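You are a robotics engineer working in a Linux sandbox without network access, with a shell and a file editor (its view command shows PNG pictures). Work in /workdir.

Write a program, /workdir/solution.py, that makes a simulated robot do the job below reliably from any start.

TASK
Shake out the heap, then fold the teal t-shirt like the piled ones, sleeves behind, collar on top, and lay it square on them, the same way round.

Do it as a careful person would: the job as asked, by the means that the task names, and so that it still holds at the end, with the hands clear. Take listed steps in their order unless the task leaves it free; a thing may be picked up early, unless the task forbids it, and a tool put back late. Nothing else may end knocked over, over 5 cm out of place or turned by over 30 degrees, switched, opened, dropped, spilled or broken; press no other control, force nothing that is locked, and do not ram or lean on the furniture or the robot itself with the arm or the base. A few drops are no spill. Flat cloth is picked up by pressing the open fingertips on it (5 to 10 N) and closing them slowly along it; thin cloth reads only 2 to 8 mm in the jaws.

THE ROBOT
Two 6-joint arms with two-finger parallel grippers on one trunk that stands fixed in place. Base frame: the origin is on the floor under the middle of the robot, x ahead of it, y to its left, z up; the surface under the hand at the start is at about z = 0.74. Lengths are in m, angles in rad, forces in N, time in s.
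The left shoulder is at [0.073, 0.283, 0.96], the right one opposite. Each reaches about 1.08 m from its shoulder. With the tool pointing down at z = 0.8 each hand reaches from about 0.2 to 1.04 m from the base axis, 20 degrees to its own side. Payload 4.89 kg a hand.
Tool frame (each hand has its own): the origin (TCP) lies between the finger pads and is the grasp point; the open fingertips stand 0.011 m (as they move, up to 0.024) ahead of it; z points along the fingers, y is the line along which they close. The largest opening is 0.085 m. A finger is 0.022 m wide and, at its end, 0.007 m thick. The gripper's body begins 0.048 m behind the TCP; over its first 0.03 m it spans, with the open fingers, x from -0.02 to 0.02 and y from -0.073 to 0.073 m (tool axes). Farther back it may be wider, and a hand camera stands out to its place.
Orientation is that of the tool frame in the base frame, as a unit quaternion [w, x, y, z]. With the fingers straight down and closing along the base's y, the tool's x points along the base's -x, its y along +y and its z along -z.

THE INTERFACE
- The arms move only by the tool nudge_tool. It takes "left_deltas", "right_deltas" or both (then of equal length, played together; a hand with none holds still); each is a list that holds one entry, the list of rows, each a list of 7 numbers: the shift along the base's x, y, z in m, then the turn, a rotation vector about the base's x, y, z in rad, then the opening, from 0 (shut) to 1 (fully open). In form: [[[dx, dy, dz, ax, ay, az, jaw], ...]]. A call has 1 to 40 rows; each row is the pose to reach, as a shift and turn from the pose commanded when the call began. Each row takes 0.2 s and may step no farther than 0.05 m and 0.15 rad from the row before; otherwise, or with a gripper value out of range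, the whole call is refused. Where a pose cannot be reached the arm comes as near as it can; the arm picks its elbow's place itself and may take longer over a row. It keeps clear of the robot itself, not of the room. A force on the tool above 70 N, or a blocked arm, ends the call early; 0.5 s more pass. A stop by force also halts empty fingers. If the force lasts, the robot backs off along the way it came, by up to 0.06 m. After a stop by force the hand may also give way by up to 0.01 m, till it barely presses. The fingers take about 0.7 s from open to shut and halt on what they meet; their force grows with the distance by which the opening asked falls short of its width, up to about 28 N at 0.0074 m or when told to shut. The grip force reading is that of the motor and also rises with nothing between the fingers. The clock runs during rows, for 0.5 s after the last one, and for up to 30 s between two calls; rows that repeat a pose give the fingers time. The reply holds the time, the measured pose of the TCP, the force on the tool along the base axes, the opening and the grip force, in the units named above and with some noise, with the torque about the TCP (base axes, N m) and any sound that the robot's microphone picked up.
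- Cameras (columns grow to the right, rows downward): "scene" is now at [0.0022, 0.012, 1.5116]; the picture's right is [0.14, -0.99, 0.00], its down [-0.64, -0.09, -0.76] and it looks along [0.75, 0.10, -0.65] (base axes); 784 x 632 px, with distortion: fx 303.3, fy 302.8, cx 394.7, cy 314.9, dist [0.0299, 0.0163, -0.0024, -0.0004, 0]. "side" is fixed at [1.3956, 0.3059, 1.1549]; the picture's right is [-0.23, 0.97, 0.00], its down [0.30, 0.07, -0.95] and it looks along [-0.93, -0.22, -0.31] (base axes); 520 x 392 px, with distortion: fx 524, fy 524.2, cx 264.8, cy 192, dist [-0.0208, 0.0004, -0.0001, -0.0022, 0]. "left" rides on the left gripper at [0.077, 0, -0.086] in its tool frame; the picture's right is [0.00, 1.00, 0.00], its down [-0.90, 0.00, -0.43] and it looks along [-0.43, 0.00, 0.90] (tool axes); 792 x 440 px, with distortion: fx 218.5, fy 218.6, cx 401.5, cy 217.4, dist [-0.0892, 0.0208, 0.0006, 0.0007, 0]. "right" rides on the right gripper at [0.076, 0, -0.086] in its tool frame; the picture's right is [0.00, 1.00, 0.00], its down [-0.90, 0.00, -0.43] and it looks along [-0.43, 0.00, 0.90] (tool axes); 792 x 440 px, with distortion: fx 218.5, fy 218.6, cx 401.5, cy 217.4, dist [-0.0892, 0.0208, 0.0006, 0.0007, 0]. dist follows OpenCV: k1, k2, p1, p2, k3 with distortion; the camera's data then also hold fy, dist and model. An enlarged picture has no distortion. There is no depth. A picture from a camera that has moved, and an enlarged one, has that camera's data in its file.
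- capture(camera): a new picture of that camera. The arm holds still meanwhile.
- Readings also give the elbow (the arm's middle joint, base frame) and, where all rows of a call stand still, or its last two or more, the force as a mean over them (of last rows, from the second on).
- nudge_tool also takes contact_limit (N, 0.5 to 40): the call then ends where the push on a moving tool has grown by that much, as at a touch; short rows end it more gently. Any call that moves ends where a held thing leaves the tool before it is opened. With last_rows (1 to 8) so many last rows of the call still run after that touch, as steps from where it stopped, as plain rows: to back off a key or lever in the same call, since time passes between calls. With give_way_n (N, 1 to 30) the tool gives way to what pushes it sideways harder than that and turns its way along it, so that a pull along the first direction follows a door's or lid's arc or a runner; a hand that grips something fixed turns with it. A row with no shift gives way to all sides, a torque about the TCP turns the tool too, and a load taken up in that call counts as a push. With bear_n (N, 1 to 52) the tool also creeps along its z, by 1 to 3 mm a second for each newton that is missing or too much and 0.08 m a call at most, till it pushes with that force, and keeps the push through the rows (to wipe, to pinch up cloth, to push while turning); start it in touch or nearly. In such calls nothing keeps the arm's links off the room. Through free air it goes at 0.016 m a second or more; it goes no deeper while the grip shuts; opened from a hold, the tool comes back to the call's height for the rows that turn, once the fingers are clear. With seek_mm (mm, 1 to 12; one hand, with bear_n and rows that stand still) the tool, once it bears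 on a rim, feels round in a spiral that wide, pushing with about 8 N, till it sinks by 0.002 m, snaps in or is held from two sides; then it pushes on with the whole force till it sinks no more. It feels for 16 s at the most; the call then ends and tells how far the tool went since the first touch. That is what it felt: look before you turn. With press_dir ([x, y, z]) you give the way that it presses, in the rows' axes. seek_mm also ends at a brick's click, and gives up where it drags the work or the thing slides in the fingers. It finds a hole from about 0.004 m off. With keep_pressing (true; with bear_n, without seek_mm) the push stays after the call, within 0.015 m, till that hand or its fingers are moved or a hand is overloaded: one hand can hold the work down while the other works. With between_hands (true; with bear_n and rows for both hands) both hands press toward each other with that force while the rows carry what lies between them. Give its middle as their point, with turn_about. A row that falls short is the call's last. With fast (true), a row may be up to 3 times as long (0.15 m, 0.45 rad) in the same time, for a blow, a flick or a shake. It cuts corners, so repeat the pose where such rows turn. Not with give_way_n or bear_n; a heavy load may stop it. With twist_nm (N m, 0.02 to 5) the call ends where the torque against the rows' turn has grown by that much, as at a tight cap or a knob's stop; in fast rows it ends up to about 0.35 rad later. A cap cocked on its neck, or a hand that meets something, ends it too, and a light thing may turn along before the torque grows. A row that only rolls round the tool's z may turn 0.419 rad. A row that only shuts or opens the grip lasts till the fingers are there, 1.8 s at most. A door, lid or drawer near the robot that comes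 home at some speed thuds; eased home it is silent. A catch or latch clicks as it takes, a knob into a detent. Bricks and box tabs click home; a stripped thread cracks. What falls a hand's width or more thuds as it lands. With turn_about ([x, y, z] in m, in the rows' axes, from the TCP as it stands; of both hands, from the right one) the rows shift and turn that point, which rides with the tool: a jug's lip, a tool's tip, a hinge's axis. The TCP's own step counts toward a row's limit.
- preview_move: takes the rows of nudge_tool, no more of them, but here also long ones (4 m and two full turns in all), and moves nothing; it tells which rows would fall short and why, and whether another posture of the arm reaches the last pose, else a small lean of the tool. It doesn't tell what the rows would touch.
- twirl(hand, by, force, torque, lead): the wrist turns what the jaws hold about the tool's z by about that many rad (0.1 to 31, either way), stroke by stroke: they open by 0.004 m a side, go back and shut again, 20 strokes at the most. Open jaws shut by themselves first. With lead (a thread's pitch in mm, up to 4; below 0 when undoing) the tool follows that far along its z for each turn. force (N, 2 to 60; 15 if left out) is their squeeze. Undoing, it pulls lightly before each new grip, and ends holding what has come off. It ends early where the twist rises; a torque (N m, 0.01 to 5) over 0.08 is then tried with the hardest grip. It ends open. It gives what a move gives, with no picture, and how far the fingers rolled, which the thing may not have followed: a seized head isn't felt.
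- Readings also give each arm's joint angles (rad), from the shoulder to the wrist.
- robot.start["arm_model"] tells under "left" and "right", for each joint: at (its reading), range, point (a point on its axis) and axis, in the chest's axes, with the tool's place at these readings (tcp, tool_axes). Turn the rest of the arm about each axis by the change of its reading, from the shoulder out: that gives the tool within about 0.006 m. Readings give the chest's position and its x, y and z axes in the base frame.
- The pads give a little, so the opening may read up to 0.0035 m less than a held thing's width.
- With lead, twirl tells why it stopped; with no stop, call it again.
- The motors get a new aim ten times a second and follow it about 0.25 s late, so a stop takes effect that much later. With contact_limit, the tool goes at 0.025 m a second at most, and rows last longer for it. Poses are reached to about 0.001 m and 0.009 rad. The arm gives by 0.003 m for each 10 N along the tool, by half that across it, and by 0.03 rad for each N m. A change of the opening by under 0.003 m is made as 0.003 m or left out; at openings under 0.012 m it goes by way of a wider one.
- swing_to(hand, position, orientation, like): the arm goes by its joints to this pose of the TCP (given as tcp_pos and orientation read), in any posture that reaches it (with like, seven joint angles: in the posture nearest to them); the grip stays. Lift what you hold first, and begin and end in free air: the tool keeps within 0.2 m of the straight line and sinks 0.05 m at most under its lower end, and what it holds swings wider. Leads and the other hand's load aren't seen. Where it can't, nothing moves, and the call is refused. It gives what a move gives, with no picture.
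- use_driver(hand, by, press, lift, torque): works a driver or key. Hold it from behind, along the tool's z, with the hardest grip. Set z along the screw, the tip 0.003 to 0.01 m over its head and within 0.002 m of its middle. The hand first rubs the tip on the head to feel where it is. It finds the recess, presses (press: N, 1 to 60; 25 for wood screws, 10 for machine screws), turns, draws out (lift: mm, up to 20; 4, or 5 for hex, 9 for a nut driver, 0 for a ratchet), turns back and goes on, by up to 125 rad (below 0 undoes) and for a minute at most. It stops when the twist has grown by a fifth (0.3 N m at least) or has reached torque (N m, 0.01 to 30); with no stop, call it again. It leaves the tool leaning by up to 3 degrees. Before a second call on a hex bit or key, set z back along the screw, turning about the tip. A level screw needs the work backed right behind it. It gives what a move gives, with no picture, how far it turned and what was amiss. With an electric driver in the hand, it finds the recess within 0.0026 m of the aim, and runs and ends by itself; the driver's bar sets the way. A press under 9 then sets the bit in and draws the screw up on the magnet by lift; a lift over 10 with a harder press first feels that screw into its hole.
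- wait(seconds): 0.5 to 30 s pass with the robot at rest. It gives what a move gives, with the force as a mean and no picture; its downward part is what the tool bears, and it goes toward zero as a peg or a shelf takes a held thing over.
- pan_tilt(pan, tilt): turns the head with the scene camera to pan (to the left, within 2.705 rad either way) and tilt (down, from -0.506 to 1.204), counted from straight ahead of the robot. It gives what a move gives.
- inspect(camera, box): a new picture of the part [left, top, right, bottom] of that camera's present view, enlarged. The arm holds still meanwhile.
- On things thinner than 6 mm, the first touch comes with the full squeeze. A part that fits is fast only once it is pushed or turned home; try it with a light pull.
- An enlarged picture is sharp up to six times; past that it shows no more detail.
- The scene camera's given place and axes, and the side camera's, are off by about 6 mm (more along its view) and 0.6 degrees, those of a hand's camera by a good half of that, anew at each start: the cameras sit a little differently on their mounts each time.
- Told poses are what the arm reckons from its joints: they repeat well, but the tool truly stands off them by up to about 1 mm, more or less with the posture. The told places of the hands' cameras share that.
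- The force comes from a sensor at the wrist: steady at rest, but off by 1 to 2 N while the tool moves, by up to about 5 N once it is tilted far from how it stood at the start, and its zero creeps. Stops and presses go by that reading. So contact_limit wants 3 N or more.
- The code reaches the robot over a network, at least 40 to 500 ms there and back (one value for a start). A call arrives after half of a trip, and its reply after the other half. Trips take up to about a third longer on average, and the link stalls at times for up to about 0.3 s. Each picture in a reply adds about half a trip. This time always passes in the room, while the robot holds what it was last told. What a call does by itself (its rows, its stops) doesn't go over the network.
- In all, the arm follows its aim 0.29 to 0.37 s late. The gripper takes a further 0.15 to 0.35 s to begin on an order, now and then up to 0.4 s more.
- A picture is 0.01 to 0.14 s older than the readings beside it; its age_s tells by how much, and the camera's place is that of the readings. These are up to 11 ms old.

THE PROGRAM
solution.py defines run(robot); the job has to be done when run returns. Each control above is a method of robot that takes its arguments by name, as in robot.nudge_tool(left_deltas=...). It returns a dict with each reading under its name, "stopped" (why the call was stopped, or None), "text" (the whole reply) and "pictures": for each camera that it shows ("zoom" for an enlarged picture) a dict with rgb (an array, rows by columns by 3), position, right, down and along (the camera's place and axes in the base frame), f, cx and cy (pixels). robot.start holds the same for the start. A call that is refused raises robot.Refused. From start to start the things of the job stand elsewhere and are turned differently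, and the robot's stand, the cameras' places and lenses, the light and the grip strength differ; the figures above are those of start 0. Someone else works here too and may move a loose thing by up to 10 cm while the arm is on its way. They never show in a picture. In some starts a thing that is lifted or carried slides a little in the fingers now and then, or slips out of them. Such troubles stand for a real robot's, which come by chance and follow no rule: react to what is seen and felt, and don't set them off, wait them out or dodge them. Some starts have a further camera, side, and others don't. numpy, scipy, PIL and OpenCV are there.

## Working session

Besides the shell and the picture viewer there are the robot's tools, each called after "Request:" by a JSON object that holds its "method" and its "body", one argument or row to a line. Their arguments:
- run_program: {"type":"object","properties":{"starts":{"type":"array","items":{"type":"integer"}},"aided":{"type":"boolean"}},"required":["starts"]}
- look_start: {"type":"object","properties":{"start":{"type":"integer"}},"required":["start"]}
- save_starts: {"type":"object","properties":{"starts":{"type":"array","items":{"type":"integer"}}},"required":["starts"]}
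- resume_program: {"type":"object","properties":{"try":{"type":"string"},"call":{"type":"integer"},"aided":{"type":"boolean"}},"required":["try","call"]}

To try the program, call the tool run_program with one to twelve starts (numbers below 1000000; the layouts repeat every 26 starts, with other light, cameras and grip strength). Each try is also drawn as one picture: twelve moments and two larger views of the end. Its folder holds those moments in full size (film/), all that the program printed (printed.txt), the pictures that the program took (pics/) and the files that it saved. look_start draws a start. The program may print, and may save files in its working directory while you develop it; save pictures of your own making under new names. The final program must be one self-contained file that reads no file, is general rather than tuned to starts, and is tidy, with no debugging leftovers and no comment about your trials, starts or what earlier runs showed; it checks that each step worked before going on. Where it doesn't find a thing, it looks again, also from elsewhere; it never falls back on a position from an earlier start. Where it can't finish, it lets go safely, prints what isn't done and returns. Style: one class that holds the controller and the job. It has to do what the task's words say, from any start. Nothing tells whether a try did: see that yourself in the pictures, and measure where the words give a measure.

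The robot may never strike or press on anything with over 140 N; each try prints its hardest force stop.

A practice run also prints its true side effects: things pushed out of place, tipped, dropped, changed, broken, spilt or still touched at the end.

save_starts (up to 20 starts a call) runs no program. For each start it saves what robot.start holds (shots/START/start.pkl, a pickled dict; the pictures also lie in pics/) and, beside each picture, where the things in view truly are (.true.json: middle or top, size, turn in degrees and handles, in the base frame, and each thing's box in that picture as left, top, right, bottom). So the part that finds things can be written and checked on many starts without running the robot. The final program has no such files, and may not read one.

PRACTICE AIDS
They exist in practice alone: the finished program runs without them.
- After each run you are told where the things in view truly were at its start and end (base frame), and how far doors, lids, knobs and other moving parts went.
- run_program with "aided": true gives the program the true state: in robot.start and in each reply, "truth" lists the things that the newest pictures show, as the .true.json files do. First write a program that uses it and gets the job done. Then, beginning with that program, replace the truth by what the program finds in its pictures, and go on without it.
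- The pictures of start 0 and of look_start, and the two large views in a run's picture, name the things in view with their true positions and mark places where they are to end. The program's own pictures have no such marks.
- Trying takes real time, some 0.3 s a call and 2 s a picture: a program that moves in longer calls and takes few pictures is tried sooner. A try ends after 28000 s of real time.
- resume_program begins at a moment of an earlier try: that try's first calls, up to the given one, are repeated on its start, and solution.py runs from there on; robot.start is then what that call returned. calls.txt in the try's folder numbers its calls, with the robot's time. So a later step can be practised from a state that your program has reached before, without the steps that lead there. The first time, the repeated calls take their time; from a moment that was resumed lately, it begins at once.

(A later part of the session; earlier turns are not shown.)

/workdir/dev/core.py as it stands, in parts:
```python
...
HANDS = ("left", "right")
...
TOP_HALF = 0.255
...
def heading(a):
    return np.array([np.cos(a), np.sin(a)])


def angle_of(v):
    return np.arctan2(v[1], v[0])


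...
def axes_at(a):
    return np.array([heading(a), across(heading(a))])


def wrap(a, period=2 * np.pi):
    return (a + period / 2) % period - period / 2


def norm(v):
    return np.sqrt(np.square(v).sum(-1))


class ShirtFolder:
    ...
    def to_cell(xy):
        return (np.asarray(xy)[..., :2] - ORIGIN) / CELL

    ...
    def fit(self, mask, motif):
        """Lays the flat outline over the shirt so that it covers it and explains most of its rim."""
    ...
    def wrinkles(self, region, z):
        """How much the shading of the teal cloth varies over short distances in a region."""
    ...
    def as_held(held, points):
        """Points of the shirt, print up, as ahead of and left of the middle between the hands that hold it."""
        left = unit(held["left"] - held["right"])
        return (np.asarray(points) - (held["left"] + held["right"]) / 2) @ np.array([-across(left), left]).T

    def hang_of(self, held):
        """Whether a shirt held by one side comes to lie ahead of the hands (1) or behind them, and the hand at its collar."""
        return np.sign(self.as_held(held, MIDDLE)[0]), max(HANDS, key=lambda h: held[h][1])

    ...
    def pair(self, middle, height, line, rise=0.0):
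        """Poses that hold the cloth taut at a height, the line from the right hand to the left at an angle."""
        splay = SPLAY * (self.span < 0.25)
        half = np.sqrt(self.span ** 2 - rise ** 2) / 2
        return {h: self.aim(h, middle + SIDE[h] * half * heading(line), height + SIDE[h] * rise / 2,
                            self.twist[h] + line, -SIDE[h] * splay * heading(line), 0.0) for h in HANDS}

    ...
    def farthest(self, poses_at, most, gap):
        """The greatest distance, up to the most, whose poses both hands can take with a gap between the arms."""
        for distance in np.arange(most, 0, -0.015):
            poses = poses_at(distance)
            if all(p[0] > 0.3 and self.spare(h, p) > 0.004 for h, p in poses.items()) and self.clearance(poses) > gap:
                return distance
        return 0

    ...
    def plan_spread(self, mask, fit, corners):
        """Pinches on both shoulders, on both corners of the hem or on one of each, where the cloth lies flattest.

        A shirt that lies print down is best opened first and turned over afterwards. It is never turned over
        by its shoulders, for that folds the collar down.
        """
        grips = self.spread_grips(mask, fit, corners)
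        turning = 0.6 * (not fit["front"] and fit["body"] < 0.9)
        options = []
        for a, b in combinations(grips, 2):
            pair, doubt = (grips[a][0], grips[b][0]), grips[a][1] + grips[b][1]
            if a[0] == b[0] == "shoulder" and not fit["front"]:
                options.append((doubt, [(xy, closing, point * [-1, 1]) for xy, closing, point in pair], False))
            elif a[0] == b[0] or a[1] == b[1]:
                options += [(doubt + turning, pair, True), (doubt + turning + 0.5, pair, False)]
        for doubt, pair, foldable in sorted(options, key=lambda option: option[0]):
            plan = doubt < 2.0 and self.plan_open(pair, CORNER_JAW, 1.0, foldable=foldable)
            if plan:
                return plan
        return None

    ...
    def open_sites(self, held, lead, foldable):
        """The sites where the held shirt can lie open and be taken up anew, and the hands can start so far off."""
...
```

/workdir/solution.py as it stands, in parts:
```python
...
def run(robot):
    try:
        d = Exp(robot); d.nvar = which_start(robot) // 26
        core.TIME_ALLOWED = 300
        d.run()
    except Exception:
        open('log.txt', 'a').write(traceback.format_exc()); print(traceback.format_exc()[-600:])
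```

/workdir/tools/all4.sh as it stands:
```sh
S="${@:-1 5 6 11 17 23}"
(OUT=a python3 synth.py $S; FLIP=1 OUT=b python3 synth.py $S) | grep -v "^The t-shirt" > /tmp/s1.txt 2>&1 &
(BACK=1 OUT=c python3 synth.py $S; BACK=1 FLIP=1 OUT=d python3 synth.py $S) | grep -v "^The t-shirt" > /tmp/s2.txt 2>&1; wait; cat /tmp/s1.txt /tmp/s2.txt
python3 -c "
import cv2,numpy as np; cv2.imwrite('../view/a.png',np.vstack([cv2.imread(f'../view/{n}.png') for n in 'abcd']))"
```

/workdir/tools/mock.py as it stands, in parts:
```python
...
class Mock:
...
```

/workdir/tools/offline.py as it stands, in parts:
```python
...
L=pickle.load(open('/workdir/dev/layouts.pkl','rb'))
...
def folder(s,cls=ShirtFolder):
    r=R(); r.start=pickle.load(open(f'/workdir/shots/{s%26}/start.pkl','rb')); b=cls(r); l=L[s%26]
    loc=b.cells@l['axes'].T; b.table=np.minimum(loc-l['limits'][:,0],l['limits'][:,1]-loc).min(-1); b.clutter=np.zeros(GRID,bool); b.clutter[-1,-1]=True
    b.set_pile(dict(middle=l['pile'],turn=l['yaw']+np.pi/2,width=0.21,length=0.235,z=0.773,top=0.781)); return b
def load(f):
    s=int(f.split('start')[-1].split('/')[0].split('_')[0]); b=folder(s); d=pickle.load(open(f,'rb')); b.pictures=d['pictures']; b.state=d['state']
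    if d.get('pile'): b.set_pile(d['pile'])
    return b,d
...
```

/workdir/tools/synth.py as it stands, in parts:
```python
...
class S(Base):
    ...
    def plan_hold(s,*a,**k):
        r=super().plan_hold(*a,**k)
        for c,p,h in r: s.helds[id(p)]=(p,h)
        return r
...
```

```bash
cd /workdir/tools; cat chain.py chain2.py; cat offline.py; grep -n "STACK" -A14 ../runs/014_start*/log.txt | grep -i "swing True" | head
```

```text
import numpy as np,itertools
# hanging chain, hand follows rows through a lag; gives the final slack (mm) for each model
def sim(rows,L=0.255,N=10,tau=0.1,damp=0.5,drag=0.8,trace=False):
    rows=np.array(rows,float); T=np.arange(len(rows))*0.2; dt=0.002; l=L/N
    tau,damp,drag=[np.asarray(a,float) for a in np.broadcast_arrays(tau,damp,drag)]; M=len(tau)
    h1=np.tile(rows[0],(M,1)); h2=h1.copy(); P=h2[:,None]+np.c_[np.zeros(N+1),-l*np.arange(N+1)]; V=np.zeros_like(P); land=np.full(M,np.nan)
    for t in np.arange(0,T[-1]+0.6,dt):
        tt=np.floor(t/0.1)*0.1; aim=np.array([np.interp(tt,T,rows[:,k]) for k in (0,1)])
        h1+=(aim-h1)*dt/tau[:,None]; h2+=(h1-h2)*dt/tau[:,None]
        V[...,1]-=9.81*dt; V-=V*np.linalg.norm(V,axis=-1,keepdims=True)*drag[:,None,None]*dt; V-=V*damp[:,None,None]*dt
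        Q=P+V*dt; Q[:,0]=h2; on=Q[...,1]<=0.004
        for it in range(12):
            for s in (0,1):
                i=np.arange(s,N,2); d=Q[:,i+1]-Q[:,i]; n=np.linalg.norm(d,axis=-1,keepdims=True); c=d*(1-l/n)/2
                Q[:,i]+=c; Q[:,i+1]-=c; Q[:,0]=h2
            pen=np.maximum(0.004-Q[...,1],0); Q[...,1]+=pen; dx=Q[...,0]-P[...,0]; Q[...,0]-=np.clip(dx,-0.8*pen,0.8*pen)
        V=(Q-P)/dt; P=Q; hit=np.isnan(land)&(P[:,-1,1]<0.0045); land[hit]=P[hit,-1,0]
    return np.round(1000*land).astype(int),np.round(1000*P[:,-1,0]).astype(int)
def path(*legs):
    out=[legs[0]]*2
    for p,n in legs[1:]:
        a=np.array(out[-1]); out+=[a+(np.array(p)-a)*(k+1)/n for k in range(n)]
    return out
models=np.array(list(itertools.product((0.07,0.1,0.13),(0.5,1.5,3.0))))
from chain import sim,path,np,models
far=0.09; end=[((0.04,0.06),2),((0,0.034),2)]
V={}
for H in (.34,.38,.42):
  for z0 in (0,-.04):
    dn=[((far,H-.148),1),((far,max(H-.296,.07)),1)]
    V[f'H{H} z{z0}']=path((far-.29,H+z0),((far,H),2),*dn,*end)
    V[f'P{H} z{z0}']=path((far,H),((far-.29,H+z0),2),((far,H),2),*dn,*end)
for H in (.29,.32):
    V[f'wait{H}']=path((far-.29,H),((far,H),2),((far,H-.01),1),((far,H-.158),1),((far,.07),1),*end)
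    V[f'Pwait{H}']=path((far,H),((far-.29,H),2),((far,H),2),((far,H-.01),1),((far,H-.158),1),((far,.07),1),*end)
    V[f'3row{H}']=path((far-.44,H+.03),((far,H+.03),3),((far,H-.118),1),((far,.07),1),*end)
for k,r in V.items(): a,b=sim(r,tau=models[:,0],damp=models[:,1]); print(f'{k:12s} land',a,'end',b)
import sys,pickle,glob,time,os; sys.path.insert(0,'/workdir/dev')
from core import *
np.set_printoptions(precision=3,suppress=True,linewidth=200,legacy='1.25')
L=pickle.load(open('/workdir/dev/layouts.pkl','rb'))
class R:
    class Refused(Exception): pass
def folder(s,cls=ShirtFolder):
    r=R(); r.start=pickle.load(open(f'/workdir/shots/{s%26}/start.pkl','rb')); b=cls(r); l=L[s%26]
    loc=b.cells@l['axes'].T; b.table=np.minimum(loc-l['limits'][:,0],l['limits'][:,1]-loc).min(-1); b.clutter=np.zeros(GRID,bool); b.clutter[-1,-1]=True
    b.set_pile(dict(middle=l['pile'],turn=l['yaw']+np.pi/2,width=0.21,length=0.235,z=0.773,top=0.781)); return b
def load(f):
    s=int(f.split('start')[-1].split('/')[0].split('_')[0]); b=folder(s); d=pickle.load(open(f,'rb')); b.pictures=d['pictures']; b.state=d['state']
    if d.get('pile'): b.set_pile(d['pile'])
    return b,d
def mosaic(b,z):
    im=np.zeros((*GRID,3),np.uint8); best=np.full(GRID,9.)
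    for c,p in b.pictures.items():
        col,seen=b.from_above(p,z); d=norm(b.cells-p['position'][:2])+(c=='scene'); take=seen&(d<best); im[take]=col[take].clip(0,255); best[take]=d[take]
    return (255*(im/255.)**0.8).astype(np.uint8)
def draw(b,z,mask=None,motif=None,pts=(),lines=(),truth=None,centre=None,half=0.36,scale=1.0,label=''):
    im=mosaic(b,z)
    if centre is None: centre=b.cells[mask].mean(0) if mask is not None else b.pile['middle'] if b.pile else np.array([0.65,0])
    n=int(2*half/CELL*scale); c=b.to_cell(centre)
    M=np.array([[-scale,0,n/2+scale*c[1]],[0,-scale,n/2+scale*c[0]]]); im=cv2.warpAffine(im,M,(n,n),flags=cv2.INTER_CUBIC)
    px=lambda p:np.round(b.to_cell(np.array(p))[...,::-1]@M[:,:2].T+M[:,2]).astype(np.int32)
    for m,col in((mask,(255,255,0)),(motif,(255,0,255))):
        if m is not None:
            for o in cv2.findContours(m.astype(np.uint8),cv2.RETR_LIST,cv2.CHAIN_APPROX_NONE)[0]: cv2.polylines(im,[px(o[:,0,::-1]*CELL+ORIGIN)],True,col,1)
    for l in lines: cv2.polylines(im,[px(l)],True,(255,60,60),1)
    for t in truth or []:
        if t['name']=='teal t-shirt':
            for p,col in zip(t['own_corners']+[t['neck']],[(255,0,0),(255,120,0),(0,0,255),(0,160,255),(255,255,255)]): cv2.circle(im,tuple(px(p)),3,col,-1)
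    for p in pts: cv2.drawMarker(im,tuple(px(p)),(0,255,0),cv2.MARKER_CROSS,10,2)
    cv2.putText(im,label,(3,13),0,.45,(255,255,255),1); return im
def sheet(rows,name='a',width=1900):
    z=np.zeros_like(rows[0][0]); per=min(max(map(len,rows)),width//z.shape[1])
    rows=[r[i:i+per] for r in rows for i in range(0,len(r),per)]
    out=np.vstack([np.hstack(r+[z]*(per-len(r))) for r in rows]); cv2.imwrite(f'/workdir/view/{name}.png',out[:,:,::-1]); print(out.shape)
../runs/014_start1115/log.txt-86-CARRY -stack from 69 to -90 end [ 0.42 -0.1 ] swing True {'left': array([-0.057, -0.2  ]), 'right': array([ 0.057, -0.2  ])}
../runs/014_start945/log.txt-112-CARRY -stack from 90 to -13 end [ 0.58 -0.47] swing True {'left': array([-0.057, -0.2  ]), 'right': array([ 0.057, -0.2  ])}
```

```bash
cd /workdir/tools; cat > t_far.py <<'E'
from offline import *
for n in range(26):
    b=folder(n,ShirtFolder); p=b.pile
    collar=heading(p['turn']); fold=p['middle']-collar*(TOP_HALF/2-0.023); top=p['top']-b.table_z
    out=[]
    for flip in (0,np.pi):
        line=np.pi/2+wrap(p['turn']-flip)
        if abs(line-np.pi/2)>1.9: continue
        b.span=0.122; b.twist={h:-np.pi/2 for h in HANDS}
        out.append((round(np.degrees(line-np.pi/2)),round(b.farthest(lambda d:b.pair(fold+d*collar,top+TOP_HALF,line),TOP_HALF+0.01,0.0),3)))
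    print(n,np.round(p['middle'],2),round(np.degrees(wrap(p['turn']))),round(norm(p['middle']),2),out)
E
python3 t_far.py
```

```text
0 [ 0.67 -0.17] 5 0.69 [(5, 0.265)]
1 [ 0.5  -0.09] -45 0.51 [(-45, 0.265)]
2 [ 0.47 -0.21] -7 0.52 [(-7, 0.265)]
3 [ 0.5  -0.22] 4 0.55 [(4, 0.265)]
4 [ 0.62 -0.16] -1 0.64 [(-1, 0.265)]
5 [0.41 0.13] -4 0.43 [(-4, 0.265)]
6 [0.53 0.08] -42 0.54 [(-42, 0.265)]
7 [ 0.55 -0.25] 5 0.6 [(5, 0.265)]
8 [ 0.6  -0.32] -5 0.68 [(-5, 0.265)]
9 [ 0.69 -0.49] -12 0.85 [(-12, 0.1)]
10 [ 0.66 -0.16] -5 0.68 [(-5, 0.265)]
11 [0.56 0.06] -41 0.56 [(-41, 0.265)]
12 [ 0.53 -0.27] 1 0.6 [(1, 0.265)]
13 [ 0.51 -0.2 ] -6 0.55 [(-6, 0.265)]
14 [ 0.58 -0.27] 1 0.64 [(1, 0.265)]
15 [ 0.51 -0.32] -1 0.6 [(-1, 0.265)]
16 [ 0.57 -0.2 ] 7 0.61 [(7, 0.265)]
17 [0.57 0.13] -47 0.58 [(-47, 0.265)]
18 [ 0.56 -0.26] 6 0.62 [(6, 0.265)]
19 [ 0.57 -0.27] 1 0.63 [(1, 0.265)]
20 [ 0.56 -0.36] 8 0.67 [(8, 0.265)]
21 [ 0.57 -0.27] 8 0.63 [(8, 0.265)]
22 [ 0.56 -0.27] 5 0.63 [(5, 0.265)]
23 [ 0.42 -0.21] -87 0.47 [(-87, 0.175), (93, 0.265)]
24 [ 0.52 -0.21] -4 0.56 [(-4, 0.265)]
25 [ 0.55 -0.39] 2 0.68 [(2, 0.265)]
```

```bash
cd /workdir/tools; python3 chain2.py; grep -n "STACK" -A22 ../runs/014_start945/log.txt | cut -c1-330 | head -40; ls ../runs/014_start945 ../runs/014_start945/film; grep -n "swing True" -A4 ../runs/01[34]*/log.txt | cut -c1-220 | head -60
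```

```text
H0.34 z0     land [163  99  49 140  87  40 124  75  31] end [190 122  42 159  95  44 143  95  44]
P0.34 z0     land [78 46 11 84 43  6 95 42  5] end [182  88  28 135  73  24 134  72  24]
H0.34 z-0.04 land [160  99  51 134  84  40 113  68  28] end [177  93  42 155 105  60 132  89  46]
P0.34 z-0.04 land [78 48 13 80 41  6 80 36  2] end [184  90  29 137  74  24 126  67  23]
H0.38 z0     land [242 167  90 216 152  81 185 134  73] end [235 176 108 215 145  88 180 131  84]
P0.38 z0     land [271 127  50 250 133  49 225 130  51] end [246 154  42 247 133  70 236 114  60]
H0.38 z-0.04 land [241 165  92 214 150  81 183 130  71] end [237 171  93 215 145  88 185 146  80]
P0.38 z-0.04 land [272 128  52 250 131  50 225 127  50] end [247 144  42 247 143  64 236 110  45]
H0.42 z0     land [244 214 133 222 190 121 194 165 108] end [235 205 133 215 186 136 177 157 114]
P0.42 z0     land [270 229  99 254 208  99 233 187  99] end [247 232 110 237 215 122 218 187 118]
H0.42 z-0.04 land [243 213 133 222 189 120 195 164 108] end [234 196 134 215 185 136 172 155 115]
P0.42 z-0.04 land [270 229 101 254 208 101 234 188  98] end [246 227 115 237 212 125 218 182 119]
wait0.29     land [266 246 186 240 210 141 207 169 105] end [246 242 189 234 202 133 198 147 120]
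Pwait0.29    land [295 275 201 278 248 140 255 209  99] end [246 246 194 247 245 133 241 212 116]
3row0.29     land [235 152  80 193 123  57 155  94  35] end [235 189  93 183 144  73 153 113  53]
wait0.32     land [254 240 204 232 213 171 205 183 140] end [240 234 204 221 206 163 194 171 132]
Pwait0.32    land [283 270 221 267 247 186 245 219 151] end [246 246 219 246 239 187 230 198 148]
3row0.32     land [246 199 115 221 168  93 186 140  72] end [240 188 128 215 167  94 176 143  80]
111:STACK span 0.122 gap 0.02
112-CARRY -stack from 90 to -13 end [ 0.58 -0.47] swing True {'left': array([-0.057, -0.2  ]), 'right': array([ 0.057, -0.2  ])}
113-  [106] nudge n=11  cpu 0.3 real 53 t=258.6 l [0.63, -0.041, 0.77] w0.0516 F[0, 1, 2] | r [0.75, -0.045, 0.769] w0.0508 F[0, 0, 0]
114-  [107] nudge n=10 {'bear_n': 7.0} cpu 0.0 real 219 t=263.2 l [0.631, -0.041, 0.771] w0.0048 F[1, 1, 7] | r [0.75, -0.045, 0.77] w0.0052 F[1, 0, 7]
115-  [108] nudge n=37  cpu 0.0 real 318 t=271.8 l [0.598, -0.404, 0.815] w0.0036 F[1, -2, 4] | r [0.57, -0.532, 0.816] w0.0048 F[5, 1, 10]
116-  [109] nudge n=6  cpu 0.0 real 89 t=274.0 l [0.599, -0.382, 0.944] w0.0344 F[0, -1, 0] | r [0.564, -0.548, 0.942] w0.034 F[0, 0, -1]
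117-  [110] nudge n=4  cpu 0.0 real 12 t=275.7 l [0.67, -0.281, 1.039] w0.0852 F[0, 0, 1] | r [0.61, -0.598, 1.04] w0.0848 F[0, 0, 0]
118-end {'shift': [0.006, -0.011], 'jut': [[-0.002, 0.006], [0.015, 0.006]], 'sticking_out': 0.013, 'aside': [-0.018, -0.025], 'fold': -0.129, 'neck': [0.133, -0.023]}
119-   truth end open 0.29 [[0.757, -0.444, 0.784], [0.707, -0.564, 0.785], [0.724, -0.484, 0.785], [0.747, -0.509, 0.783]] [0.79, -0.515, 0.784] top 0.831 corners [[0.549, -0.571, 0.794], [0.773, -0.608, 0.783], [0.804, -0.404, 0.796], [0.595, -0.386, 0.808]]
120-   truth pile [([0.692, -0.493, 0.771], -102.0), ([0.702, -0.495, 0.75], -105.0)]
121-SQUARE False
122-TAKEOFF False
123-  [115] nudge n=8  cpu 0.0 real 23 t=280.7 l [0.598, 0.311, 1.14] w0.0852 F[0, 0, 0] | r [0.748, -0.583, 0.82] w0.03 F[0, 1, 0]
124-  [116] nudge n=8 {'bear_n': 7.0} cpu 0.0 real 143 t=285.1 l [0.599, 0.31, 1.14] w0.0852 F[0, 0, 0] | r [0.747, -0.583, 0.81] w0.002 F[-1, 0, 7]
125-UNFOLD right 0.42
126-  [117] nudge n=27  cpu 0.1 real 175 t=291.5 l [0.607, 0.475, 1.14] w0.0852 F[0, 0, 0] | r [0.715, -0.239, 0.777] w0.002 F[0, 1, 0]
127-  [118] nudge n=4  cpu 0.0 real 77 t=294.1 l [0.715, 0.081, 1.141] w0.0852 F[0, 0, 0] | r [0.715, -0.239, 0.777] w0.002 F[0, 0, 0]
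128-   truth line open 0.32 [[0.733, 0.132, 0.742], [0.741, 0.081, 0.745], [0.763, -0.128, 0.741], [0.622, 0.065, 0.77]] [0.682, -0.163, 0.767] top 0.799 corners [[0.633, 0.128, 0.762], [0.684, -0.234, 0.749], [0.753, -0.234, 0.747], [0.771, 0.135, 0.75]]
129-  [121] nudge n=6  cpu 0.1 real 57 t=297.6 l [0.715, 0.081, 1.141] w0.0852 F[0, 0, 0] | r [0.715, -0.239, 0.906] w0.0772 F[0, 0, 0]
130-  [122] nudge n=7  cpu 0.0 real 16 t=299.9 l [0.731, 0.132, 0.767] w0.03 F[-1, 0, 3] | r [0.599, -0.311, 1.139] w0.0848 F[-1, 0, 0]
131-  [123] nudge n=8 {'bear_n': 7.0} cpu 0.0 real 37 t=302.5 l [0.732, 0.132, 0.767] w0.0048 F[-1, 0, 7] | r [0.599, -0.311, 1.139] w0.0848 F[-1, 0, 0]
132-  [124] nudge n=26  cpu 0.1 real 79 t=309.5 l [0.715, 0.373, 0.776] w0.0032 F[0, 0, 1] | r [0.607, -0.475, 1.14] w0.0848 F[0, 0, 0]
133-  [125] nudge n=4  cpu 0.0 real 13 t=311.4 l [0.715, 0.374, 0.775] w0.0032 F[0, 0, 0] | r [0.714, -0.074, 1.139] w0.0848 F[0, 1, 0]
../runs/014_start945:
c15_end_side.png
calls.txt
d01_pile.pkl
d02_heap.pkl
d03_line.pkl
d04_line.pkl
d05_fit-dg.pkl
d06_fit-hemA.pkl
d07_strip-side.pkl
d08_fit-undo.pkl
d09_fit-spA.pkl
d10_strip-side.pkl
d11_fit-undo.pkl
d12_fit-spA.pkl
d13_strip-side.pkl
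d14_pile.pkl
d15_end.pkl
d16_line.pkl
d17_line.pkl
d18_line.pkl
d19_line.pkl
film
film.png
log.txt
pics
printed.txt
solution.py
table.npz

../runs/014_start945/film:
00_0s.png
01_16s.png
02_51s.png
03_69s.png
04_93s.png
05_115s.png
06_177s.png
07_208s.png
08_249s.png
09_294s.png
10_355s.png
11_383s.png
../runs/014_start1115/log.txt:33:CARRY -sh18A from -55 to 60 end [ 0.84 -0.21] swing True {'left': array([-0.18 , -0.066]), 'right': array([ 0.18 , -0.066])}
../runs/014_start1115/log.txt-34-  [37] nudge n=5  cpu 2.4 real 16 t=80.4 l [0.875, -0.078, 0.769] w0.03 F[0, 0, 0] | r [0.578, -0.283, 0.766] w0.0305 F[0, 0, 1]
../runs/014_start1115/log.txt-35-  [38] nudge n=8 {'bear_n': 7.0} cpu 0.0 real 124 t=85.0 l [0.875, -0.079, 0.768] w0.0024 F[-1, -2, 7] | r [0.58, -0.283, 0.766] w0.0019 F[1, 0, 7]
../runs/014_start1115/log.txt-36-  [39] nudge n=33  cpu 0.0 real 228 t=92.9 l [0.677, -0.118, 0.77] w0.0016 F[1, -1, 1] | r [0.991, -0.301, 0.773] w0.0019 F[-1, 1, 2]
../runs/014_start1115/log.txt-37-  [40] nudge n=6  cpu 0.0 real 40 t=95.3 l [0.677, -0.119, 0.904] w0.0335 F[0, 0, 0] | r [0.986, -0.302, 0.904] w0.034 F[1, 0, -1]
--
../runs/014_start1115/log.txt:86:CARRY -stack from 69 to -90 end [ 0.42 -0.1 ] swing True {'left': array([-0.057, -0.2  ]), 'right': array([ 0.057, -0.2  ])}
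../runs/014_start1115/log.txt-87-  [87] nudge n=11  cpu 0.3 real 24 t=213.4 l [0.6, -0.345, 0.77] w0.0513 F[0, 0, 0] | r [0.715, -0.388, 0.771] w0.0508 F[0, 1, 0]
../runs/014_start1115/log.txt-88-  [88] nudge n=10 {'bear_n': 7.0} cpu 0.0 real 479 t=222.9 l [0.603, -0.346, 0.769] w0.0035 F[1, 0, 8] | r [0.714, -0.388, 0.771] w0.0089 F[-2, 1, 8]
../runs/014_start1115/log.txt-89-  REFUSED nudge_tool the controller broke the call off; the robot may have moved
../runs/014_start1115/log.txt-90- ('trouble', Refused('the controller broke the call off; the robot may have moved'))
--
../runs/014_start945/log.txt:112:CARRY -stack from 90 to -13 end [ 0.58 -0.47] swing True {'left': array([-0.057, -0.2  ]), 'right': array([ 0.057, -0.2  ])}
../runs/014_start945/log.txt-113-  [106] nudge n=11  cpu 0.3 real 53 t=258.6 l [0.63, -0.041, 0.77] w0.0516 F[0, 1, 2] | r [0.75, -0.045, 0.769] w0.0508 F[0, 0, 0]
../runs/014_start945/log.txt-114-  [107] nudge n=10 {'bear_n': 7.0} cpu 0.0 real 219 t=263.2 l [0.631, -0.041, 0.771] w0.0048 F[1, 1, 7] | r [0.75, -0.045, 0.77] w0.0052 F[1, 0, 7]
../runs/014_start945/log.txt-115-  [108] nudge n=37  cpu 0.0 real 318 t=271.8 l [0.598, -0.404, 0.815] w0.0036 F[1, -2, 4] | r [0.57, -0.532, 0.816] w0.0048 F[5, 1, 10]
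../runs/014_start945/log.txt-116-  [109] nudge n=6  cpu 0.0 real 89 t=274.0 l [0.599, -0.382, 0.944] w0.0344 F[0, -1, 0] | r [0.564, -0.548, 0.942] w0.034 F[0, 0, -1]
--
../runs/014_start973/log.txt:148:CARRY -sp from 53 to 0 end [0.73 0.01] swing True {'left': array([ 0.156, -0.434]), 'right': array([ 0.15 , -0.047])}
../runs/014_start973/log.txt-149-  [156] nudge n=6  cpu 1.0 real 8 t=294.9 l [0.572, 0.245, 0.766] w0.0304 F[-1, 0, 1] | r [0.872, 0.017, 0.768] w0.0295 F[-1, 0, 3]
../runs/014_start973/log.txt-150-  [157] nudge n=8 {'bear_n': 7.0} cpu 0.0 real 21 t=297.2 l [0.572, 0.245, 0.766] w0.0036 F[0, 1, 7] | r [0.873, 0.018, 0.768] w0.0032 F[1, 1, 7]
../runs/014_start973/log.txt-151-  [158] nudge n=29  cpu 0.0 real 99 t=304.9 l [0.729, 0.211, 0.773] w0.0032 F[0, -1, 1] | r [0.728, -0.18, 0.771] w0.0028 F[0, 0, 2]
../runs/014_start973/log.txt-152-  [159] nudge n=6  cpu 0.0 real 14 t=307.0 l [0.73, 0.211, 0.903] w0.0344 F[0, 0, 0] | r [0.729, -0.182, 0.903] w0.034 F[0, 0, 0]
```

```bash
cd /workdir/tools; cat t_pack.py; python3 t_pack.py '/workdir/runs/014_*/d*_end.pkl'
```

```text
from offline import *
# t_pack.py globs... : packet measures in the true pile's axes
ims=[]
for f in [f for g in sys.argv[1:] for f in sorted(glob.glob(g))]:
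    b,d=load(f)
    if not d.get('pile') or not d['truth']: continue
    P=[t for t in d['truth'] if t['name'].startswith('folded')]; S=[t for t in d['truth'] if t['name']=='teal t-shirt']
    if not P or not S: continue
    P=max(P,key=lambda t:t['centre'][2]); S=S[0]; c=np.array(P['centre'][:2]); A=axes_at(np.radians(P['yaw']+90))
    loc=lambda p:(np.array(p)[...,:2]-c)@A.T
    cs=loc(S['corners']); cs=cs[np.argsort(cs[:,0])]; fold=cs[:2][np.argsort(cs[:2,1])]; op=cs[2:][np.argsort(cs[2:,1])]; own=loc(S['own_corners'])
    if np.abs(cs).max()>0.2: continue
    mm=lambda a:np.round(np.array(a)*1000).astype(int).tolist()
    print(f.split('runs/')[1][:-4].replace('start',''),'fold',mm(fold),'open',mm(op),'W',mm([np.ptp(fold[:,1]),np.ptp(op[:,1])]),'L',mm(np.ptp(cs[:,0])),'hem',mm(own[:2]),'slv',mm(own[2:]),'neck',mm(loc(S['neck'])),'top',mm(S['top_z']-0.781))
    ims.append(draw(b,0.795,lines=[c+np.array([[1,1],[1,-1],[-1,-1],[-1,1]])*[.122,.1075]@A],truth=d['truth'],centre=c,half=0.18,scale=2.2,label=f.split('runs/')[1][:-4].replace('start','')))
    n=ims[-1].shape[0]; im=cv2.warpAffine(ims[-1],cv2.getRotationMatrix2D((n/2,n/2),-(P['yaw']+90),1),(n,n)); cv2.putText(im,f.split('runs/')[1][:-4].replace('start',''),(3,n-5),0,.5,(255,255,0),1); ims[-1]=im
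sheet([ims])
014_1002/d11_end fold [[-121, -99], [-115, 101]] open [[123, -88], [106, 121]] W [200, 209] L 244 hem [[92, 88], [83, -54]] slv [[67, -1], [77, -23]] neck [127, -7] top 35
014_1002/d18_end fold [[-119, -98], [-116, 97]] open [[113, -114], [115, 97]] W [195, 211] L 233 hem [[97, 62], [87, -76]] slv [[66, -5], [45, -40]] neck [122, 5] top 39
014_1031/d09_end fold [[-109, -83], [-96, 110]] open [[109, -119], [121, 114]] W [193, 233] L 230 hem [[86, 78], [80, -56]] slv [[77, 15], [83, 9]] neck [127, -4] top 37
014_1060/d09_end fold [[-120, -100], [-122, 105]] open [[99, -126], [82, 128]] W [205, 254] L 221 hem [[89, 113], [91, -65]] slv [[60, 1], [48, -30]] neck [120, 3] top 32
014_1060/d15_end fold [[-117, -105], [-124, 89]] open [[103, -108], [100, 102]] W [194, 210] L 227 hem [[90, 78], [92, -52]] slv [[55, 34], [34, -16]] neck [115, 16] top 35
014_1143/d09_end fold [[-120, -101], [-107, 100]] open [[98, -122], [104, 98]] W [201, 221] L 224 hem [[109, 77], [105, -78]] slv [[48, 27], [74, 32]] neck [121, -5] top 52
014_833/d09_end fold [[-117, -92], [-119, 103]] open [[100, -117], [116, 95]] W [195, 211] L 235 hem [[98, 51], [86, -103]] slv [[67, 26], [78, -5]] neck [121, 12] top 40
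014_833/d15_end fold [[-112, -99], [-119, 100]] open [[105, -105], [110, 119]] W [199, 224] L 229 hem [[82, 72], [86, -61]] slv [[47, 16], [67, -12]] neck [120, -4] top 35
014_861/d11_end fold [[-107, -99], [-112, 102]] open [[120, -93], [110, 98]] W [201, 190] L 232 hem [[87, 52], [72, -70]] slv [[56, -4], [57, -43]] neck [110, -27] top 42
014_861/d17_end fold [[-122, -96], [-113, 110]] open [[112, -97], [114, 107]] W [206, 204] L 236 hem [[90, 54], [86, -63]] slv [[51, 17], [64, -27]] neck [118, -8] top 36
014_889/d10_end fold [[-116, -100], [-116, 92]] open [[124, -93], [107, 111]] W [193, 203] L 240 hem [[81, 82], [89, -57]] slv [[71, 18], [56, -33]] neck [123, 5] top 34
014_889/d16_end fold [[-114, -100], [-121, 104]] open [[112, -110], [103, 110]] W [204, 221] L 233 hem [[89, 53], [89, -94]] slv [[81, 7], [57, -25]] neck [122, 4] top 37
014_916/d10_end fold [[-117, -91], [-114, 98]] open [[115, -116], [112, 105]] W [189, 220] L 232 hem [[88, 75], [83, -40]] slv [[72, 11], [78, -9]] neck [122, -18] top 38
014_945/d15_end fold [[-124, -106], [-117, 84]] open [[103, -96], [91, 110]] W [191, 206] L 227 hem [[53, 61], [29, -66]] slv [[29, 15], [57, -4]] neck [100, -1] top 50
014_973/d13_end fold [[-116, -93], [-104, 95]] open [[118, -117], [133, 88]] W [188, 205] L 249 hem [[91, 45], [96, -70]] slv [[85, -5], [76, -22]] neck [131, -18] top 40
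(948, 1896, 3)
```

View /workdir/view/a.png

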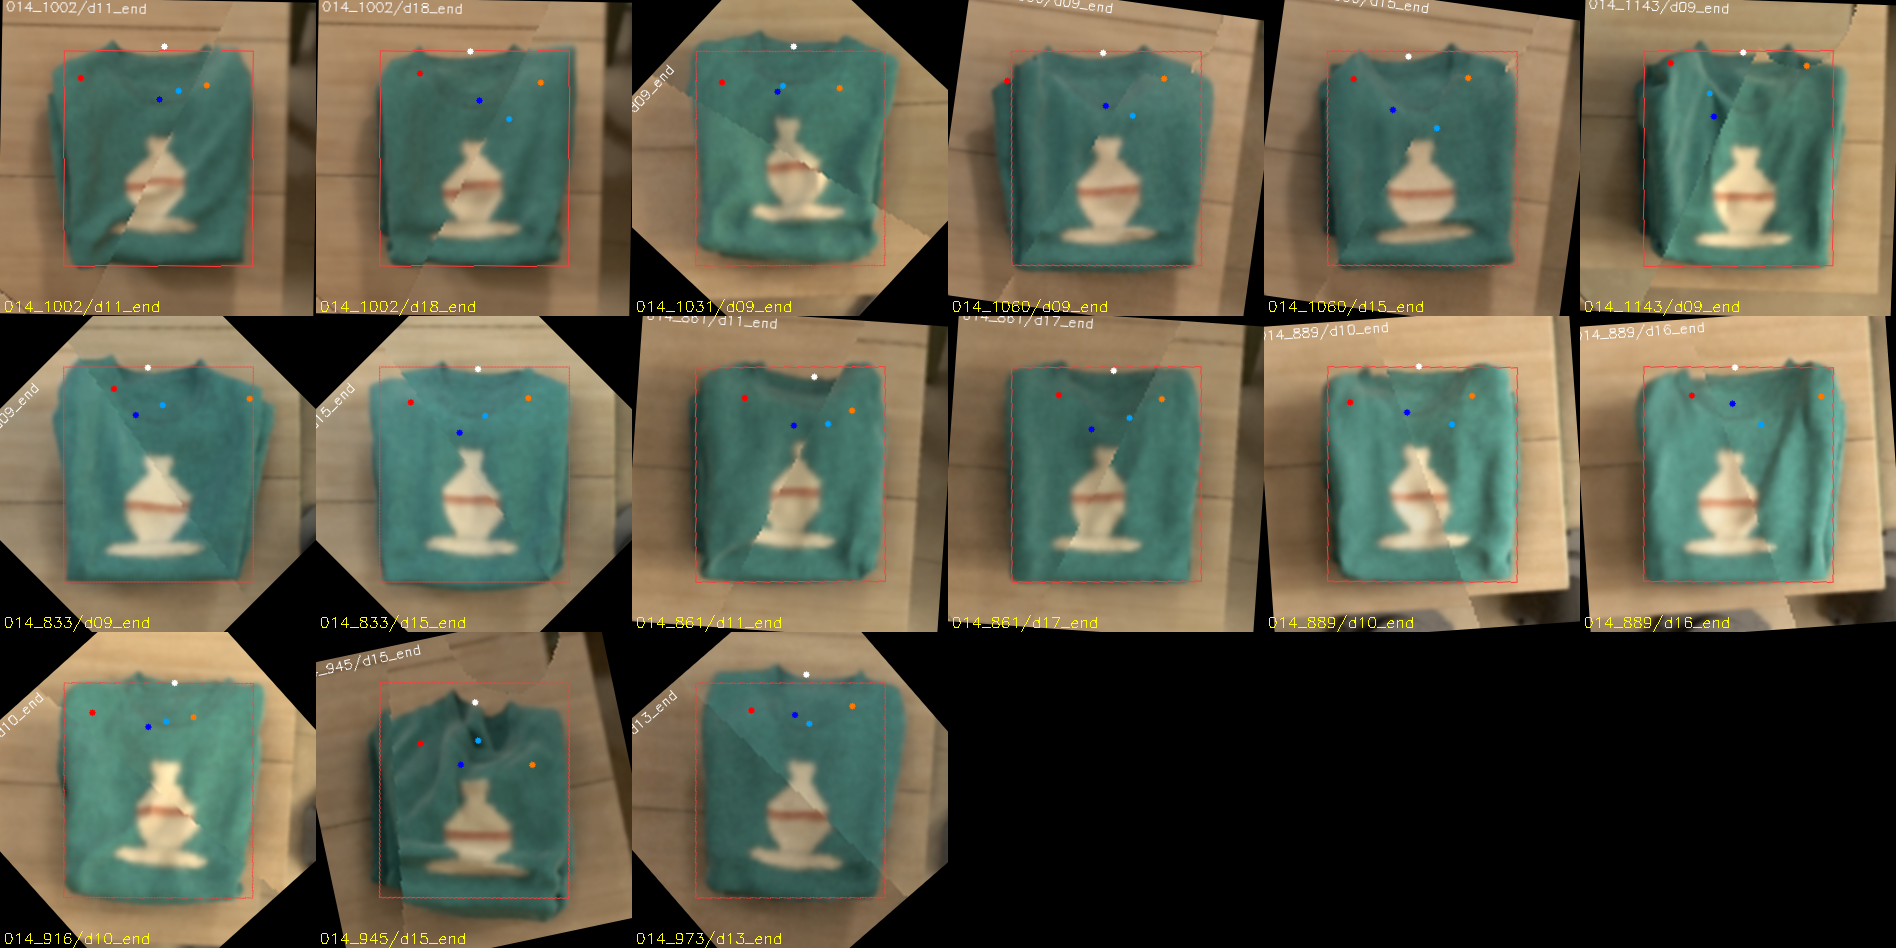

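```bash
cd /workdir/dev; python3 - <<'E'
s=open('core.py').read()
old='''                options += [(doubt + turning, pair, True), (doubt + turning + 0.5, pair, False)]
'''
new='''                in_vain = fit["front"] and self.spreads and a[0] == b[0]
                options += [(doubt + turning, pair, True), (doubt + turning + (1.4 if in_vain else 0.5), pair, False)]
'''
assert old in s; s=s.replace(old,new)
old='''        by its shoulders, for that folds the collar down.
'''
new='''        by its shoulders, for that folds the collar down. If no way leads to a place where it can be folded,
        it is taken by a side, which turns it farthest.
'''
assert old in s; s=s.replace(old,new)
open('core.py','w').write(s)
E
cd ../tools; time bash all4.sh 23 17 11 6
cat > t_wr.py <<'E'
from offline import *
for f in [f for g in sys.argv[1:] for f in sorted(glob.glob(g))]:
    b,d=load(f)
    if not d.get('pile'): continue
    p=b.pile; axes=axes_at(p['turn']); S=[t for t in d['truth'] or [] if t['name']=='teal t-shirt']
    print(f.split('runs/')[1], round(b.wrinkles((b.off_pile < -0.025) & ((b.cells - p["middle"]) @ axes[0] > -0.02), p["top"] + 0.02),3), S and round(S[0]['top_z']-0.781,3))
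E
python3 t_wr.py '/workdir/runs/01[34]_*/d*_end.pkl'
```

```text
Not done: the t-shirt does not lie folded on the pile (the time is up).
23 304 cpu26 diag sh(27,40) hemA(39,40) sp(-53,30) spA(37,20) sp(13,30) spA(37,20) RESTART diag sh(-49,40) hemA(39,40) sp(-53,30) spA(37,20) sp(13,30) spA(37,20) RESTART diag sh(27,40) hemA(39,40)
17 118 cpu4 diag RESTART diag sh(-38,-60) FOLD(30,-20) lay0.118/0.037
11 94 cpu4 diag sh(36,-60) FOLD(30,-20) <<pinch reach 0.002 clear 0.006 L778>> <<pinch reach 0.010 clear 0.005 L785>> lay0.117/0.029
6 94 cpu3 diag sh(38,-50) FOLD(40,-20) lay0.118/0.034
(198, 1260, 3)
Not done: the t-shirt does not lie folded on the pile (the time is up).
23 306 cpu24 diag sh(-49,40) hemA(39,40) sp(-53,30) spA(37,20) sp(13,30) spA(37,20) RESTART diag sh(27,40) hemA(39,40) sp(-53,30) spA(37,20) sp(13,30) spA(37,20) RESTART diag sh(-49,40) hemA(39,40)
17 92 cpu3 diag sh(-38,-60) FOLD(30,-20) lay0.118/0.037
11 93 cpu2 diag sh(-38,-60) FOLD(30,-20) <<pinch reach 0.002 clear 0.006 L778>> <<pinch reach 0.010 clear 0.005 L785>> lay0.117/0.029
6 92 cpu3 diag sh(-38,-50) FOLD(40,-20) lay0.118/0.034
(198, 1260, 3)
23 111 cpu3 diag down: sh(27,40) hem(39,60) FOLD(-30,-20) lay0.121/0.025~
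17 132 cpu4 diag RESTART diag down: sh(-38,10) hem(10,30)~ FOLD(-60,-20) lay0.118/0.037
11 119 cpu4 diag down: sh(36,-40) hem(-39,-40) shA(-39,-40) FOLD(50,30) lay0.122/0.022
6 105 cpu3 diag down: sh(38,-40) hem(-39,-50) FOLD(40,30) lay0.122/0.028
(198, 1260, 3)
23 113 cpu3 diag down: sh(-49,40) hem(39,60) FOLD(-30,-20) lay0.121/0.025~
17 106 cpu3 diag down: sh(-38,10) hem(10,30)~ FOLD(-60,-20) lay0.118/0.037
11 117 cpu5 diag down: sh(-38,-40) hem(-39,-40) shA(-39,-40) FOLD(50,30) lay0.122/0.022
6 104 cpu3 diag down: sh(-38,-40) hem(-39,-50) FOLD(40,30) lay0.122/0.028
(198, 1260, 3)
013_start210/d09_end.pkl 0.024 0.04
013_start210/d10_end.pkl 0.027 0.04
013_start2600/d09_end.pkl 0.033 0.038
013_start2600/d10_end.pkl 0.026 0.034
013_start411/d16_end.pkl 0.021 0.035
013_start411/d17_end.pkl 0.024 0.032
013_start411/d18_end.pkl 0.025 0.032
013_start529/d09_end.pkl 0.077 0.044
013_start529/d10_end.pkl 0.05 0.045
013_start529/d11_end.pkl 0.051 0.044
014_start1002/d11_end.pkl 0.034 0.035
014_start1002/d18_end.pkl 0.027 0.039
014_start1031/d09_end.pkl 0.032 0.037
014_start1060/d09_end.pkl 0.032 0.032
014_start1060/d15_end.pkl 0.03 0.035
014_start1143/d09_end.pkl 0.09 0.052
014_start833/d09_end.pkl 0.029 0.04
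014_start833/d15_end.pkl 0.027 0.035
014_start861/d11_end.pkl 0.033 0.042
014_start861/d17_end.pkl 0.036 0.036
014_start889/d10_end.pkl 0.056 0.034
014_start889/d16_end.pkl 0.077 0.037
014_start916/d10_end.pkl 0.031 0.038
014_start945/d15_end.pkl 0.066 0.05
014_start973/d13_end.pkl 0.024 0.04
real	1m12.342s
user	1m35.832s
sys	0m1.450s
```

```bash
cd /workdir/tools; cat > t_why2.py <<'E'
from synth import *
class W(S):
    def plan_open(s,grips,jaw,slack=0.0,level=0.0,foldable=False):
        H=s.plan_hold(grips,jaw,slack,level); r=super().plan_open(grips,jaw,slack,level,foldable)
        d=[]
        for c,p,h in H:
            dep=(s.hang_of(h)[0]*s.as_held(h,OUTLINE)[:,0]).max()
            si=[[(round(np.degrees(t)),round(m,3)) for _,t,m in s.open_sites(h,l,foldable) if m>-0.035][:4] for l in (dep-0.04,0.26)]
            d.append((round(np.degrees(wrap(angle_of(p['left']-p['right'])-np.pi/2))),s.hang_of(h)[0],si))
        print('  ',s.spreads,[np.round(g[2],2).tolist() for g in grips],[np.round(g[0],2).tolist() for g in grips],foldable,bool(r),d)
        return r
core.TIME_ALLOWED=125; core.TIME_TO_REFOLD=0
n=int(sys.argv[1]); b=folder(n,W); b.st='heap'; b.robot=Mock(n); b.troubles=(RuntimeError,Mock.Refused); b.heap=b.spot=L[n]['heap']; b.out=[]; b.drawn=[]; b.helds={}
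b.run(); print(b.out)
im=np.full((*GRID,3),40,np.uint8); im[b.table>0]=(190,160,120); im[b.off_pile<0]=(40,130,120)
for polys,col in b.drawn: cv2.polylines(im,[np.round(b.to_cell(p)[:,::-1]).astype(np.int32) for p in polys],True,col,2)
cv2.imwrite('/workdir/view/a.png',np.ascontiguousarray(im[440::-1,800:100:-1])[...,::-1])
E
python3 t_why2.py 23
```

```text
   0 [[0.18, -0.07], [-0.18, -0.07]] [[0.6, -0.19], [0.77, -0.51]] True False [(27, 1.0, [[(10, 0.005), (10, 0.0), (10, 0.003), (0, -0.009)], [(10, 0.0), (10, 0.005), (10, 0.003), (0, -0.009)]])]
   0 [[0.18, -0.07], [-0.18, -0.07]] [[0.6, -0.19], [0.77, -0.51]] False True [(27, 1.0, [[(40, 0.039), (30, 0.032), (40, 0.035), (50, 0.032)], [(40, 0.039), (30, 0.032), (40, 0.035), (50, 0.032)]])]
   1 [[0.16, -0.43], [-0.16, -0.43]] [[0.72, -0.24], [0.92, -0.48]] True False [(39, -1.0, [[(10, 0.003), (10, -0.012), (10, -0.015), (10, -0.026)], [(10, 0.003), (10, -0.015), (10, -0.012), (10, -0.026)]])]
   1 [[0.15, -0.05], [0.16, -0.43]] [[0.42, -0.5], [0.72, -0.24]] True False [(-49, 1.0, [[], []])]
   1 [[-0.15, -0.05], [-0.16, -0.43]] [[0.62, -0.73], [0.92, -0.48]] True False []
   1 [[0.16, -0.43], [-0.16, -0.43]] [[0.72, -0.24], [0.92, -0.48]] False True [(39, -1.0, [[(30, 0.026), (30, 0.024), (20, 0.018), (40, 0.019)], [(30, 0.026), (30, 0.024), (20, 0.018), (40, 0.019)]])]
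   2 [[0.18, -0.07], [-0.18, -0.07]] [[0.54, -0.35], [0.77, -0.63]] True False [(40, 1.0, [[(10, 0.005), (10, 0.0), (10, 0.003), (0, -0.009)], [(10, 0.0), (10, 0.005), (10, 0.003), (0, -0.009)]])]
   2 [[-0.18, -0.07], [-0.16, -0.43]] [[0.77, -0.63], [1.04, -0.38]] True False []
   2 [[0.18, -0.07], [0.16, -0.43]] [[0.54, -0.35], [0.84, -0.13]] True False [(-53, 1.0, [[], []])]
   2 [[-0.18, -0.07], [-0.16, -0.43]] [[0.77, -0.63], [1.04, -0.38]] False False []
   2 [[0.16, -0.43], [-0.16, -0.43]] [[0.84, -0.13], [1.04, -0.38]] True False [(39, -1.0, [[(10, 0.003), (10, -0.012), (10, -0.015), (10, -0.026)], [(10, 0.003), (10, -0.015), (10, -0.012), (10, -0.026)]])]
   2 [[0.18, -0.07], [0.16, -0.43]] [[0.54, -0.35], [0.84, -0.13]] False True [(-53, 1.0, [[(30, 0.039), (20, 0.031), (30, 0.034), (30, 0.03)], [(30, 0.039), (20, 0.031), (30, 0.034), (30, 0.029)]])]
   3 [[-0.18, -0.07], [-0.16, -0.43]] [[0.91, -0.57], [0.69, -0.28]] True False [(37, -1.0, [[], []])]
   3 [[-0.18, -0.07], [-0.16, -0.43]] [[0.91, -0.57], [0.69, -0.28]] False True [(37, -1.0, [[(30, 0.035), (20, 0.026), (40, 0.039), (10, 0.021)], [(30, 0.041), (20, 0.031), (40, 0.039), (20, 0.026)]])]
   4 [[0.18, -0.07], [0.16, -0.43]] [[0.66, -0.54], [0.58, -0.18]] True False [(13, 1.0, [[], []])]
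   4 [[0.18, -0.07], [0.16, -0.43]] [[0.66, -0.54], [0.58, -0.18]] False True [(13, 1.0, [[(30, 0.039), (20, 0.031), (30, 0.034), (30, 0.03)], [(30, 0.039), (20, 0.031), (30, 0.034), (30, 0.029)]])]
   5 [[-0.18, -0.07], [-0.16, -0.43]] [[0.91, -0.57], [0.69, -0.28]] True False [(37, -1.0, [[], []])]
   5 [[-0.18, -0.07], [-0.16, -0.43]] [[0.91, -0.57], [0.69, -0.28]] False True [(37, -1.0, [[(30, 0.035), (20, 0.026), (40, 0.039), (10, 0.021)], [(30, 0.041), (20, 0.031), (40, 0.039), (20, 0.026)]])]
Not done: the t-shirt does not lie folded on the pile (the time is up).
['diag', 'sh(27,40)', 'hemA(39,40)', 'sp(-53,30)', 'spA(37,20)', 'sp(13,30)', 'spA(37,20)']
```

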